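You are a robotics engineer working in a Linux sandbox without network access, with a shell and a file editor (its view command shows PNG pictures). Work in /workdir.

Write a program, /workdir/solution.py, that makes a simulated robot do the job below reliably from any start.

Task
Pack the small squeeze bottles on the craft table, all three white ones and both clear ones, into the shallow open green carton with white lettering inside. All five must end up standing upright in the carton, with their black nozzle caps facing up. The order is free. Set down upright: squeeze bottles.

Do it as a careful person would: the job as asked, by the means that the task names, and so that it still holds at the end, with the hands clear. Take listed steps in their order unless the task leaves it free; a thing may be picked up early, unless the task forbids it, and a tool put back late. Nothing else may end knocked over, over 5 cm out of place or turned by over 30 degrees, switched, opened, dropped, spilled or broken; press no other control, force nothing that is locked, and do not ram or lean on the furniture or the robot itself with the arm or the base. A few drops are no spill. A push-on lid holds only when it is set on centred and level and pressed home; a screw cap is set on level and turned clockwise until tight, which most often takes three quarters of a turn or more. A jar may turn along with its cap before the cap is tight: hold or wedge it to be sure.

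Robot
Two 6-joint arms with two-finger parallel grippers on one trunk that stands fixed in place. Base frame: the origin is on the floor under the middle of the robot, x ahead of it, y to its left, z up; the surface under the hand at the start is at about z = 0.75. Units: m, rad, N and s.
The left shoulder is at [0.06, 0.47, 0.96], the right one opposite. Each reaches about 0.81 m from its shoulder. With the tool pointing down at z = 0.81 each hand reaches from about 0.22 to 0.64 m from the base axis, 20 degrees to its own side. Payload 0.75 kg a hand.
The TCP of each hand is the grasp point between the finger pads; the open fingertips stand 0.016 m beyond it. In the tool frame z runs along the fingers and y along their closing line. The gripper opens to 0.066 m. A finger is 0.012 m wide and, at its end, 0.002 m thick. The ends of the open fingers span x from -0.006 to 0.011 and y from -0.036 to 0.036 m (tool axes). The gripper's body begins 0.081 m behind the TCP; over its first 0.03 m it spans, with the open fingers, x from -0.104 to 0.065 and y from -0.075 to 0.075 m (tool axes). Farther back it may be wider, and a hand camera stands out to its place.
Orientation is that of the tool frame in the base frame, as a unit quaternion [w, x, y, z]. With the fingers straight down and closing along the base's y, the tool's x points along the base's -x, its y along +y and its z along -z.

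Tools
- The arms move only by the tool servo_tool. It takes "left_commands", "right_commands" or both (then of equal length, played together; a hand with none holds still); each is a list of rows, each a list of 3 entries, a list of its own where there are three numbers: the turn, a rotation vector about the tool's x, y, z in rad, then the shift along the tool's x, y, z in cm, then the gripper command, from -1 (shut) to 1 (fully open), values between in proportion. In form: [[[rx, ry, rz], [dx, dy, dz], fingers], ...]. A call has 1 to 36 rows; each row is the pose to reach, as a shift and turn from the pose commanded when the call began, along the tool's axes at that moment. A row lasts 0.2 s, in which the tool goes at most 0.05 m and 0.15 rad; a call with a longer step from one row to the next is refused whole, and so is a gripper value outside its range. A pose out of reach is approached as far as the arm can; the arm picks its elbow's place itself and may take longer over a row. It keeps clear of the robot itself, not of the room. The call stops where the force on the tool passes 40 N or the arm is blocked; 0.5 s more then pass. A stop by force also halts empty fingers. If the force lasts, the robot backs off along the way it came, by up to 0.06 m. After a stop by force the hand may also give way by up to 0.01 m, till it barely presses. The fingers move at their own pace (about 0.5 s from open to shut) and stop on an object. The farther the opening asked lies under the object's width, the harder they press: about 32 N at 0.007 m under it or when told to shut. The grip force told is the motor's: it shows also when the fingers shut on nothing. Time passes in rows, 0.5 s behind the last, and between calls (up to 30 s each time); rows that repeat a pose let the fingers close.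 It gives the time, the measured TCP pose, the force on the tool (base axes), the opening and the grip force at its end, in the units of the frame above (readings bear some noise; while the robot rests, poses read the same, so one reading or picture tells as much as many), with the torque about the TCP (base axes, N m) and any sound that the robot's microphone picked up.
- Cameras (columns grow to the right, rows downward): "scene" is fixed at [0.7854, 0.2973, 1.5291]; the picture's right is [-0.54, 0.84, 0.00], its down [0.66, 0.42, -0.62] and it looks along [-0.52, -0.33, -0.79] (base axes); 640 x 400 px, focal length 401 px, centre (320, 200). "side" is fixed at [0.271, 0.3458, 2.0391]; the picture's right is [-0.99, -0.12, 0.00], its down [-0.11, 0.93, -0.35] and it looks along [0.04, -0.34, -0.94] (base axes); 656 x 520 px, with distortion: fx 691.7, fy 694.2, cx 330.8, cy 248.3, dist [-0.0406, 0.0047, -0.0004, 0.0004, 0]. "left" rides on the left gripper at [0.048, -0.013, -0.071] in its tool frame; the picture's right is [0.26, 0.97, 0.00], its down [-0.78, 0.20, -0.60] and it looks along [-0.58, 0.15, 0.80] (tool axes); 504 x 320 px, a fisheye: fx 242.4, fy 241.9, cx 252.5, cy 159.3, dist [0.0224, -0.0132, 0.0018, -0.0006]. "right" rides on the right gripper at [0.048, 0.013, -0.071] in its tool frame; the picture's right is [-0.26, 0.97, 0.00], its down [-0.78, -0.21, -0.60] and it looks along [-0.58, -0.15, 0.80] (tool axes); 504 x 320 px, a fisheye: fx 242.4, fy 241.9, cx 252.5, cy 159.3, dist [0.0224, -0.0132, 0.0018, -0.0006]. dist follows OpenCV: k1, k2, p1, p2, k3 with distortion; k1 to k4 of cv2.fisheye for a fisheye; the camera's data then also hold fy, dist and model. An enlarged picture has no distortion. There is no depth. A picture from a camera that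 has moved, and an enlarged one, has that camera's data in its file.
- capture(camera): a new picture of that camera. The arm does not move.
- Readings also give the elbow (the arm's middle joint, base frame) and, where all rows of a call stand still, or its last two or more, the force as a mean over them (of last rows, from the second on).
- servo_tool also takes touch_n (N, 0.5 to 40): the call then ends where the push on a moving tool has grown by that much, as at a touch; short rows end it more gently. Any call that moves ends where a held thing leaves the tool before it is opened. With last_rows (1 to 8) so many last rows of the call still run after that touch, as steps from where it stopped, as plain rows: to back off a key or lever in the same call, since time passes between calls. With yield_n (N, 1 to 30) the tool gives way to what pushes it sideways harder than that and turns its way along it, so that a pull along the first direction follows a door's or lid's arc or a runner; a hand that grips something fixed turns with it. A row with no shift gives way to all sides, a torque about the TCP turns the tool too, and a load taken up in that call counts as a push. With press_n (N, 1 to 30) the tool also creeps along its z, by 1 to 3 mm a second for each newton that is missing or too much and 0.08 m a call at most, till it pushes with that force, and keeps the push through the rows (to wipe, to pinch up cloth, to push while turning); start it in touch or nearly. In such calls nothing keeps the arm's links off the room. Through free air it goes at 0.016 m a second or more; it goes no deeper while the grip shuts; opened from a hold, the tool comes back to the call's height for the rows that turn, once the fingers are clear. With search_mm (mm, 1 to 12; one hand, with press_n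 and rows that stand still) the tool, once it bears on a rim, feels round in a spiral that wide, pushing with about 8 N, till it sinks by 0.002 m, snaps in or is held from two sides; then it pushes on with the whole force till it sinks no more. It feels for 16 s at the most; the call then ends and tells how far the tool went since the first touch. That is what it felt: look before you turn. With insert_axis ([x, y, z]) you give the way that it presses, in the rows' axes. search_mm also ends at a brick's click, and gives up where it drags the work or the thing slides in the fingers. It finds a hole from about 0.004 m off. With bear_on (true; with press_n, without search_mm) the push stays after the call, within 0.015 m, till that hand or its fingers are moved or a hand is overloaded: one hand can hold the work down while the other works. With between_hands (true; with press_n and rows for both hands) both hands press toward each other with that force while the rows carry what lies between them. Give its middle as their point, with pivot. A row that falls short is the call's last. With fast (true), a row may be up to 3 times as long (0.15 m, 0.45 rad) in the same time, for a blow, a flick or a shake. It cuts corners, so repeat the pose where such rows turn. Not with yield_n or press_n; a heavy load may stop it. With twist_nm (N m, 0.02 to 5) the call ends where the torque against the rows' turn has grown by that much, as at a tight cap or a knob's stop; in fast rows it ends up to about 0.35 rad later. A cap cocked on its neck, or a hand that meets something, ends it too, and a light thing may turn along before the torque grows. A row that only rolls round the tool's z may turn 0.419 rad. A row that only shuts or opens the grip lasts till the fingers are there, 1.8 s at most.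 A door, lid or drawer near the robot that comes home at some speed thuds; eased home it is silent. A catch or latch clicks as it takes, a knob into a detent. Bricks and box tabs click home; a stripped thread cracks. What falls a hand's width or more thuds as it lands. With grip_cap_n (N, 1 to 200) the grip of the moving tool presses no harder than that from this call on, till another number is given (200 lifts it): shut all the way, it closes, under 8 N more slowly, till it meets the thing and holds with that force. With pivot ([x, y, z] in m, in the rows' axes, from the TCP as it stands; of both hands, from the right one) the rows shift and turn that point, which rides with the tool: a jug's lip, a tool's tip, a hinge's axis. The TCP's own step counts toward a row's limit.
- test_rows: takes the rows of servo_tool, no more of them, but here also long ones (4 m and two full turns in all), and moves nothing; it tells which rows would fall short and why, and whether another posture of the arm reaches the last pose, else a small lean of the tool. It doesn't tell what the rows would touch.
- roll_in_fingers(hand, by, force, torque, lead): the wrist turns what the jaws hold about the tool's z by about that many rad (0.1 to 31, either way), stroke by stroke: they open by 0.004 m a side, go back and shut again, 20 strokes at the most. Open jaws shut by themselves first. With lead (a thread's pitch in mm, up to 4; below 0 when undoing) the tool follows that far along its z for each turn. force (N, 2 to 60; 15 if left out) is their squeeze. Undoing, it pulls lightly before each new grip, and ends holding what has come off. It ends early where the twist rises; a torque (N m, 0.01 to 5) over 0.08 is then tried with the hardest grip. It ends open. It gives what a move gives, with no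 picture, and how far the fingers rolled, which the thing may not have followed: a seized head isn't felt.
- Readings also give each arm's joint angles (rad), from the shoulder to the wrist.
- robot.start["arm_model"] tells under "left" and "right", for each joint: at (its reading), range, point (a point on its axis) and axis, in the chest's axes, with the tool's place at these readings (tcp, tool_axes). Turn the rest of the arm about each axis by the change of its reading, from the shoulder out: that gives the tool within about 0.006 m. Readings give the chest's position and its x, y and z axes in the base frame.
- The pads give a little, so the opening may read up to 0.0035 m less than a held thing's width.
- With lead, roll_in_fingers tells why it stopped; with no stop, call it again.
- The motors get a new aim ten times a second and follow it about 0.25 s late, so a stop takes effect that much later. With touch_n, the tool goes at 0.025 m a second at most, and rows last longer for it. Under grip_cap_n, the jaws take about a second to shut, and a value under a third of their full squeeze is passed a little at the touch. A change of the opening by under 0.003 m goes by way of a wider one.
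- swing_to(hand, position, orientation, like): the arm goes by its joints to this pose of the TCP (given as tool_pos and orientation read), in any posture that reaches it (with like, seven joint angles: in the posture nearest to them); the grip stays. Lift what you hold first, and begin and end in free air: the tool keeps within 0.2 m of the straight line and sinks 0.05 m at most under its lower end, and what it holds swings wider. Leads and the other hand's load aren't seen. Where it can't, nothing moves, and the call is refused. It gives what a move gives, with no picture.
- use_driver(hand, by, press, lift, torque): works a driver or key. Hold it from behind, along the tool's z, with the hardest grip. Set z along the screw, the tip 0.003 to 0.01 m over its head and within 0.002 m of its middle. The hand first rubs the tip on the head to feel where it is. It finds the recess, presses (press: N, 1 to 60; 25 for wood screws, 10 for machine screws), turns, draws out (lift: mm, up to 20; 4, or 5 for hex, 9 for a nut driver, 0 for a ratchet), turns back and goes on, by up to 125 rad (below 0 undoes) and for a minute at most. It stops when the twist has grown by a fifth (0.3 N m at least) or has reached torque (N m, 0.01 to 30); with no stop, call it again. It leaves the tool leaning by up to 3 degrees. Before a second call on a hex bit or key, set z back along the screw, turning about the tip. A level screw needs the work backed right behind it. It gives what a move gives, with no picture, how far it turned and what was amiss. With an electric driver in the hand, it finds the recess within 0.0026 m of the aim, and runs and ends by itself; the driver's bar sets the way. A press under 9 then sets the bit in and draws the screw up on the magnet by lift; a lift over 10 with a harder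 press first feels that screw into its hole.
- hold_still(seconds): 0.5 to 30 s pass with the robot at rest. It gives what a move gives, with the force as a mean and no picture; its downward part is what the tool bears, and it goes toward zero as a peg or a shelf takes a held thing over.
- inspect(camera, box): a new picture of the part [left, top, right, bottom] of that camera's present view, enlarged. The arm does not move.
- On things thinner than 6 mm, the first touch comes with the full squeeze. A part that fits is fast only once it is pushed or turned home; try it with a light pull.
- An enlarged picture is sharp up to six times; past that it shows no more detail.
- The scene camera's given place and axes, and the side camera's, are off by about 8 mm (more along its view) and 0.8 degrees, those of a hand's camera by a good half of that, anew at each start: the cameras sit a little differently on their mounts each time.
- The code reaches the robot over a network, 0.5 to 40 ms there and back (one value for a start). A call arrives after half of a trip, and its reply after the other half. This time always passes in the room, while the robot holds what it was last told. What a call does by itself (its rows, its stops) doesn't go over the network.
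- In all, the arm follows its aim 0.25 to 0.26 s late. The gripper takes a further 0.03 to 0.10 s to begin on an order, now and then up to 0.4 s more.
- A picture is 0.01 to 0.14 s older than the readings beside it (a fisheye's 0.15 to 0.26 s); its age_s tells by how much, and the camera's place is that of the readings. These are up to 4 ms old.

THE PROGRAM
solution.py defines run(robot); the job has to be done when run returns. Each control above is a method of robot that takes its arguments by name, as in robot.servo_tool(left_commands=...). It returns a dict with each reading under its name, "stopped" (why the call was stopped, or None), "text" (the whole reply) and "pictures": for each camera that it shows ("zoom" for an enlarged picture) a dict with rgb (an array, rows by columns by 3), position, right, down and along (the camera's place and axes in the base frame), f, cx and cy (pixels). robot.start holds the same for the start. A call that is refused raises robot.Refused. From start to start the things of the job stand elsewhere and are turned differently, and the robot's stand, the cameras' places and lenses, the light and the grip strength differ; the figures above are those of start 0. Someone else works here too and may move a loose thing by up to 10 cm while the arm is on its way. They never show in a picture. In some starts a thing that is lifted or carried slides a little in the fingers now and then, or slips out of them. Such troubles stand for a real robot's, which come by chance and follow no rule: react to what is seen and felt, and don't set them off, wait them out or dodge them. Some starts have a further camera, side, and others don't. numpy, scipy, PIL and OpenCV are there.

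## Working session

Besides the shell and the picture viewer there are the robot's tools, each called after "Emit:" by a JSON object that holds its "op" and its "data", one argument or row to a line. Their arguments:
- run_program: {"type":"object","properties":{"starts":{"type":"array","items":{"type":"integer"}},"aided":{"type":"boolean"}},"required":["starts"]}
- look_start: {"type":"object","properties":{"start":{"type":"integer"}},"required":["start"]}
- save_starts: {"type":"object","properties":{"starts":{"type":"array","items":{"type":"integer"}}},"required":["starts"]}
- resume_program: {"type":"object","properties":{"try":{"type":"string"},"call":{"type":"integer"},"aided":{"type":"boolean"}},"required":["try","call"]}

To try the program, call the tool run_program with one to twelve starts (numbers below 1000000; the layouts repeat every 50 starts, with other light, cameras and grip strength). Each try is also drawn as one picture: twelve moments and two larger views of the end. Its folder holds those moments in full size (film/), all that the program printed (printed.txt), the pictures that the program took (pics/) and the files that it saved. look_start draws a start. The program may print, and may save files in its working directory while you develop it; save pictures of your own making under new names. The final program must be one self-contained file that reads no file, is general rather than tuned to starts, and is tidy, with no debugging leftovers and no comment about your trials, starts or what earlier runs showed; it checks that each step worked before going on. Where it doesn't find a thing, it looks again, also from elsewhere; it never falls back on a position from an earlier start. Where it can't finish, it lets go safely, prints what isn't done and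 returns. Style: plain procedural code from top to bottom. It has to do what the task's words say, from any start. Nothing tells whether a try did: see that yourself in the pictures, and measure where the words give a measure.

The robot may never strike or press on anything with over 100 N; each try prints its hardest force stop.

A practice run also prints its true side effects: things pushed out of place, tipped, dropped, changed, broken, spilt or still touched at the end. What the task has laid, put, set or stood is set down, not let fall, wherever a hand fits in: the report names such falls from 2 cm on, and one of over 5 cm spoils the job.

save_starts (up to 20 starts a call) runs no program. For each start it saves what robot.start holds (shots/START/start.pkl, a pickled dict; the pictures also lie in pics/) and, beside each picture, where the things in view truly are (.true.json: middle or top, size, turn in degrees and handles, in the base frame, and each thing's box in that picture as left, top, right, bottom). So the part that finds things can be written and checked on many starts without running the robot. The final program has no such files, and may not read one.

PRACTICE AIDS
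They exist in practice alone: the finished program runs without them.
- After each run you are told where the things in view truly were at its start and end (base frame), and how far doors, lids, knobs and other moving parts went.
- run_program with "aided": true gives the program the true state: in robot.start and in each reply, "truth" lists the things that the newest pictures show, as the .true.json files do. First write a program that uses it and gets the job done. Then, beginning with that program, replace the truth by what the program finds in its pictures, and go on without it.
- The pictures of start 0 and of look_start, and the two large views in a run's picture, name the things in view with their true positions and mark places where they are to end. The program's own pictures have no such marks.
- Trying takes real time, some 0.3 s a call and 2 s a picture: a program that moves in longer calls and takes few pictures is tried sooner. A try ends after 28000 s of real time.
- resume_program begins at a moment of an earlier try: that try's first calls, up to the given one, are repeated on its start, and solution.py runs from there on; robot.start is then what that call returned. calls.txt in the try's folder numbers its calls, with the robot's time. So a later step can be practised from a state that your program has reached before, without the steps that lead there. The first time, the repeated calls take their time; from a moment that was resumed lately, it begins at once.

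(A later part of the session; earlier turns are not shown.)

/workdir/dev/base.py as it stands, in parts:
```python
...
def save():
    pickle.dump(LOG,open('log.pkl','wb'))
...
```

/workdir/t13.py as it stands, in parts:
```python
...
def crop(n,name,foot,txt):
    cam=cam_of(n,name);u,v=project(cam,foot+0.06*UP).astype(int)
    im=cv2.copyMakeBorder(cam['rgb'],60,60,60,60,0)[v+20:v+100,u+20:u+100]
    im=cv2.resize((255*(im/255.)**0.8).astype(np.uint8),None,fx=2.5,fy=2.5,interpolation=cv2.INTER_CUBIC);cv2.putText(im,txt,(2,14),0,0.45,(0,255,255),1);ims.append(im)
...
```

View /workdir/m.png

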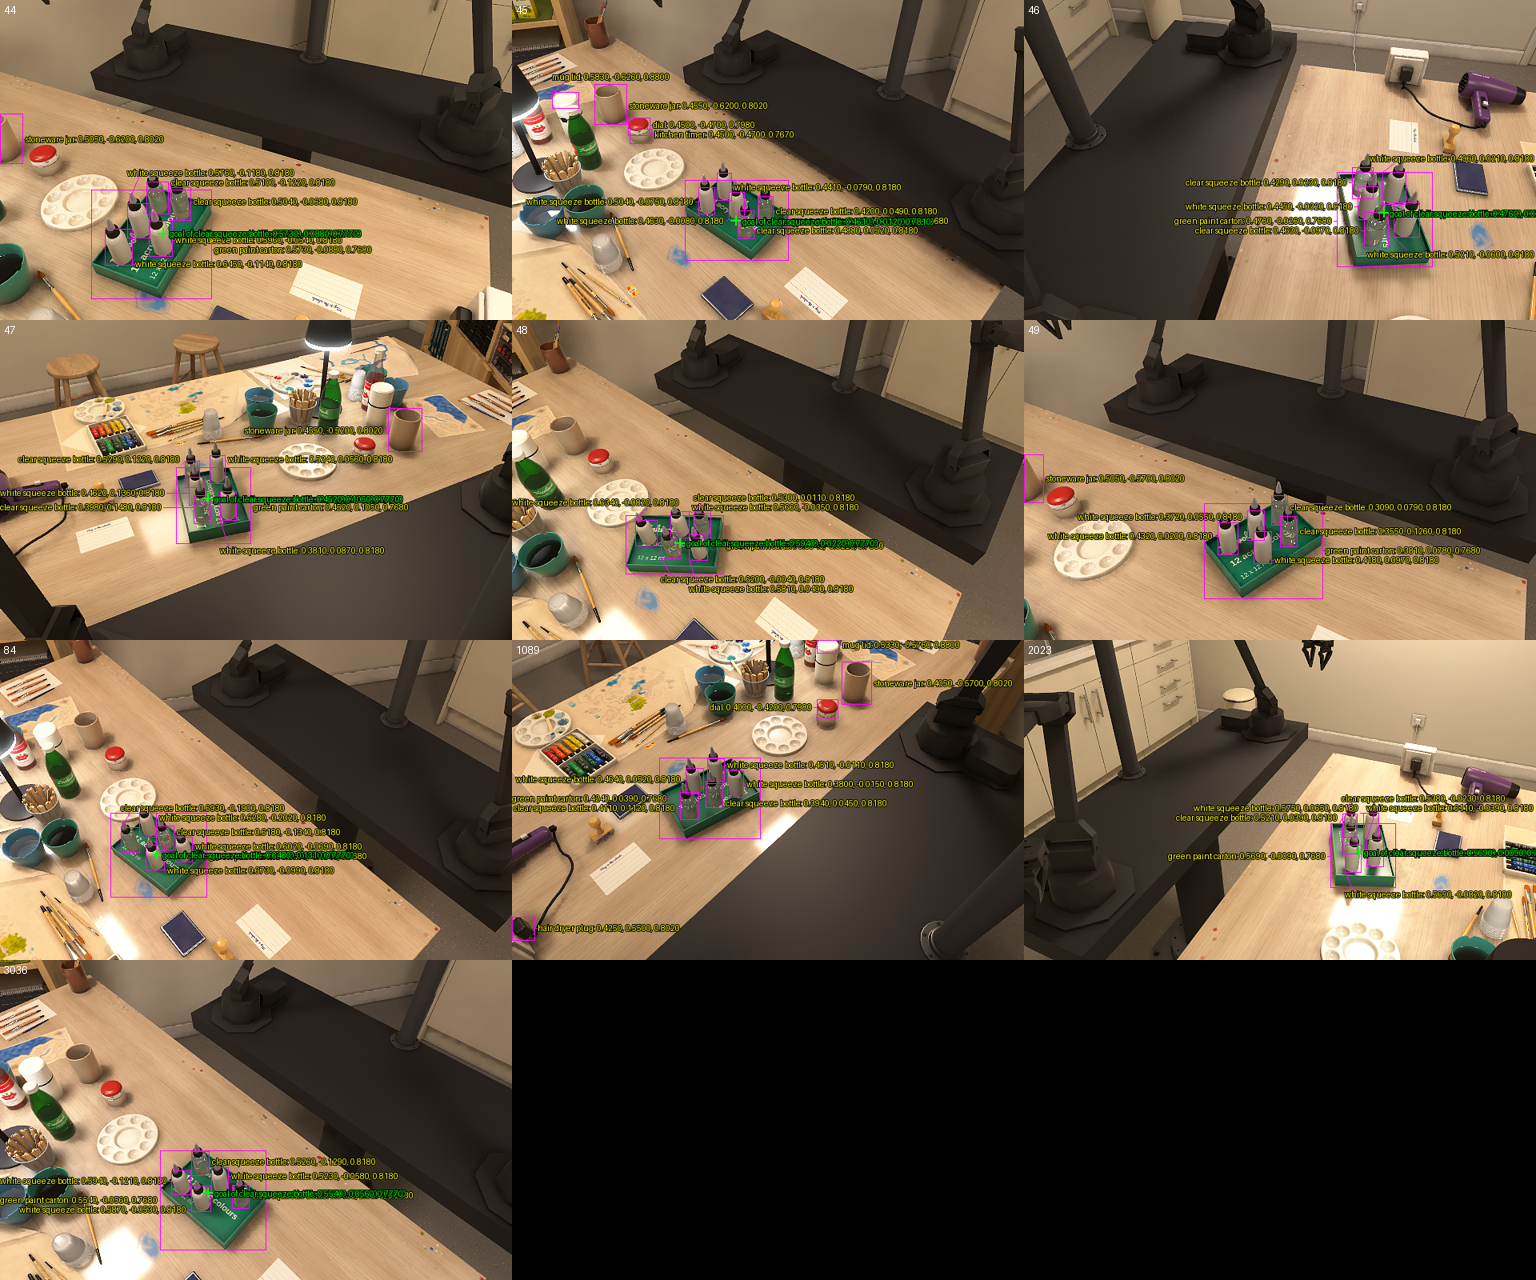

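View /workdir/runs/036_start45/film.png

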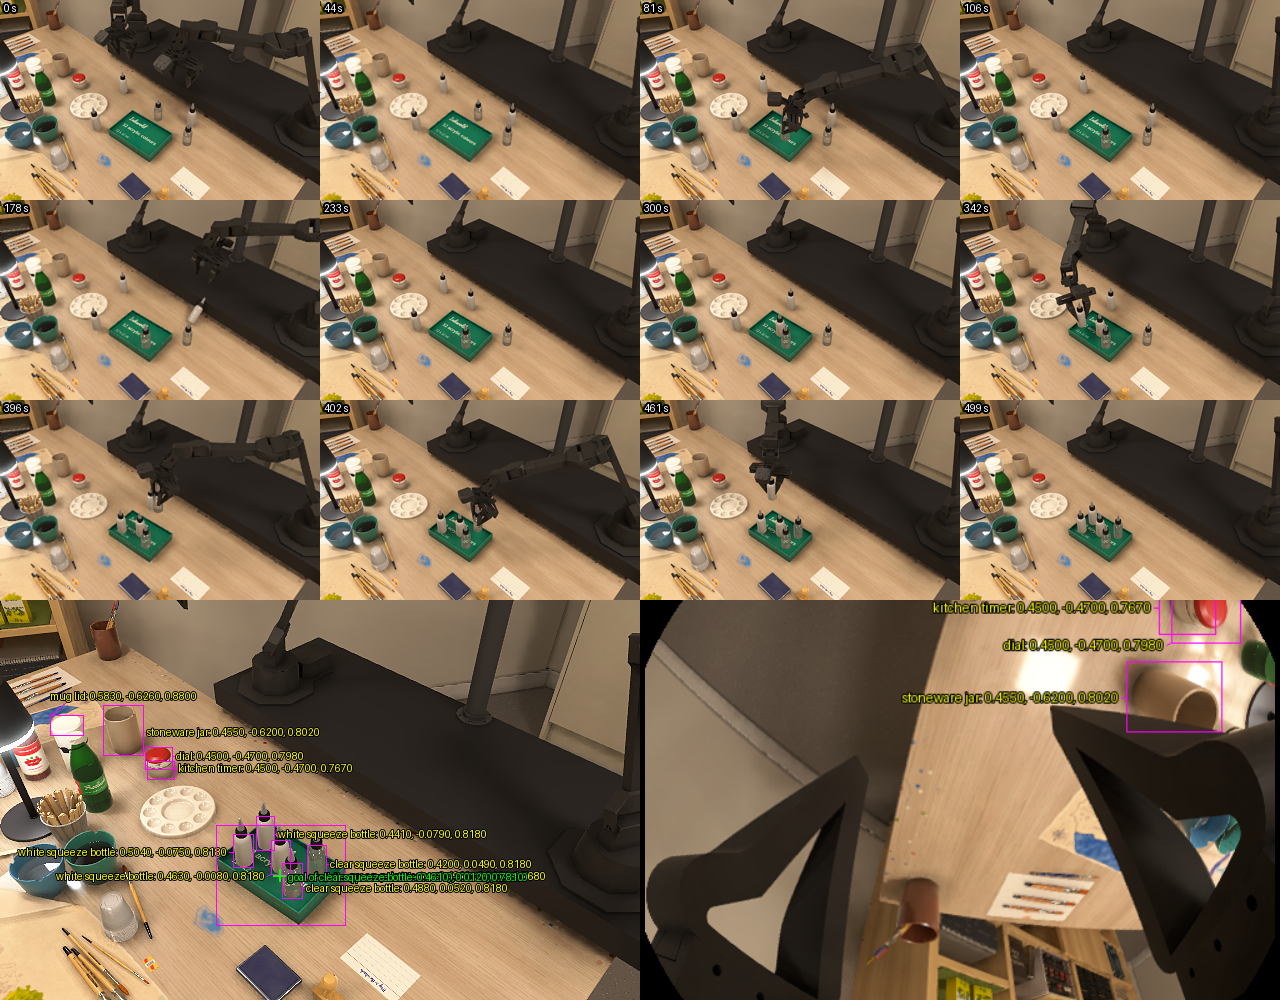

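View /workdir/runs/036_start48/film.png

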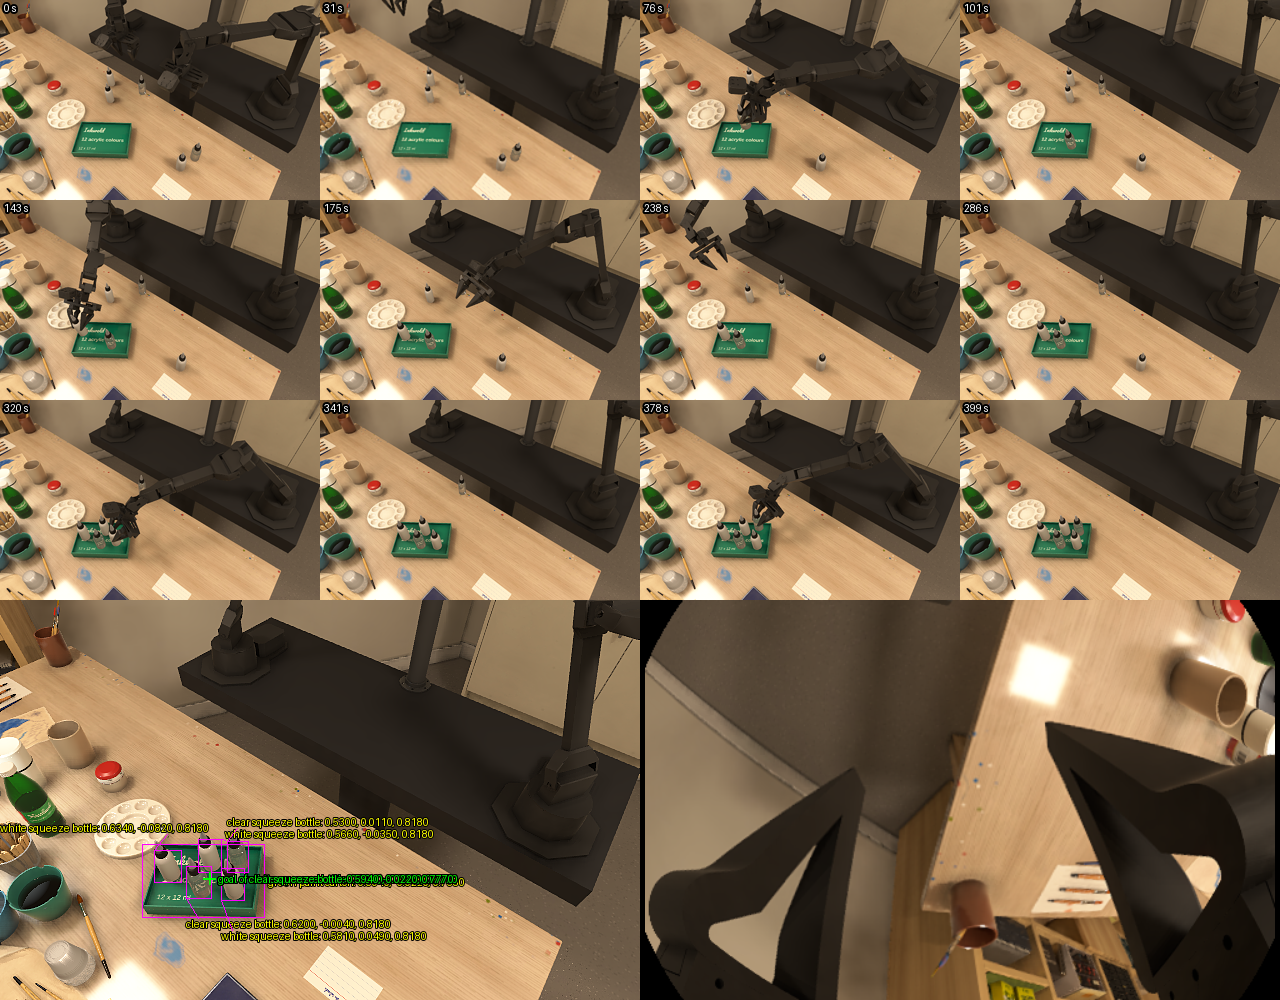

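```bash
cd /workdir; python - <<'E'
import numpy as np
from PIL import Image,ImageDraw
def im(s,n,box=None):
    i=Image.open(f'runs/036_start{s}/pics/{n}.png').convert('RGB')
    i=(i.crop(box) if box else i).resize((440,280));ImageDraw.Draw(i).text((4,4),f'{s} {n}',fill='cyan');return np.array(i)
b=(120,120,500,360);c=(100,190,360,355)
R=[[im(45,'091_scene',b),im(45,'108_right'),im(45,'111_right'),im(45,'118_scene',b)],
   [im(48,'141_scene',c),im(48,'156_left'),im(48,'167_left'),im(48,'193_scene',c)]]
Image.fromarray(np.vstack([np.hstack(r) for r in R])).save('m.png')
E
sed -n 88,108p runs/036_start45/calls.txt | tr '\n' ';'; cat runs/036_start45/printed.txt; cmp solution.py dev/final_v11.py && echo "solution.py is the tested file"; grep -c "dbg\|truth\|open(" solution.py
```

```text
88 125.8 s servo_tool;89 126.8 s hold_still;90 126.9 s capture;91 128.3 s servo_tool;92 129.3 s hold_still;93 129.3 s capture;94 131.5 s servo_tool;95 134.7 s servo_tool;96 140.4 s servo_tool;97 143.3 s servo_tool;98 143.4 s capture;99 143.4 s capture;100 165.6 s capture;101 165.7 s capture;102 166.2 s test_rows;103 170.8 s servo_tool;104 178.1 s servo_tool;105 179.1 s servo_tool;106 179.1 s capture;107 181.2 s hold_still;108 181.2 s capture;All 5 bottles stand upright in the carton.
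solution.py is the tested file
0
```

View /workdir/m.png

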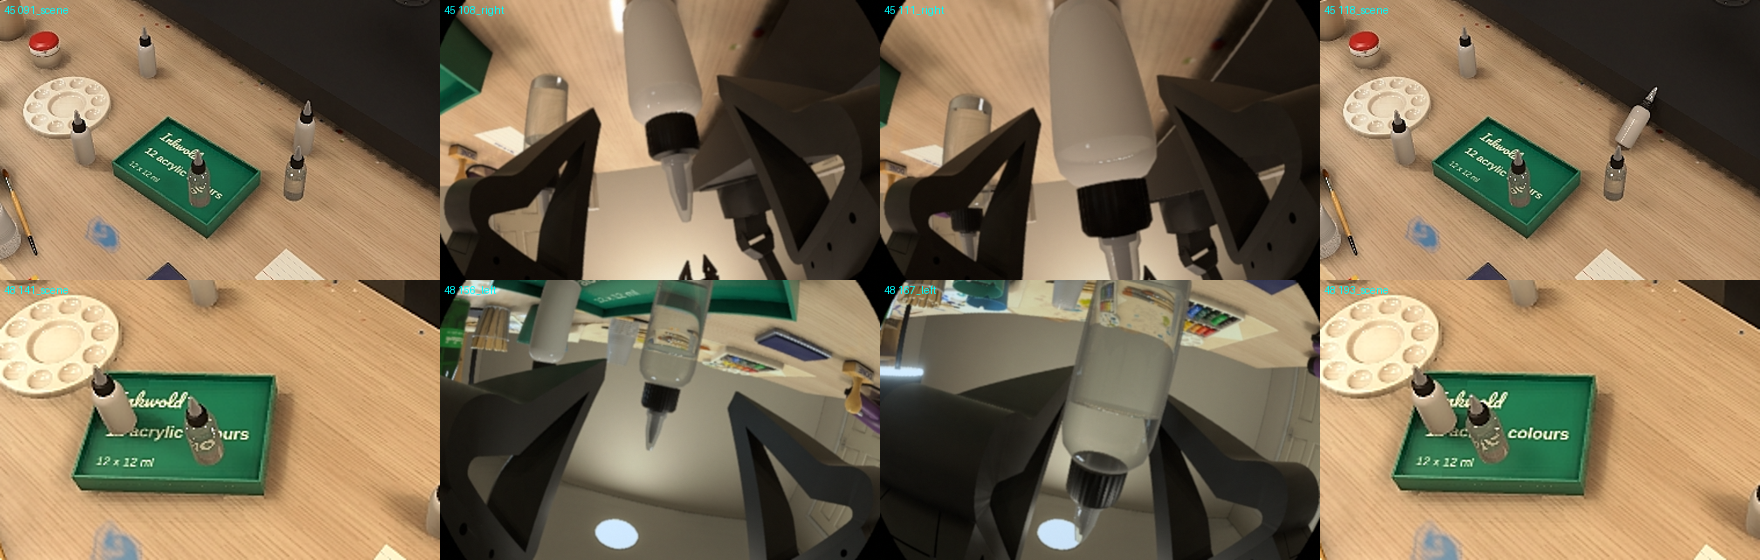

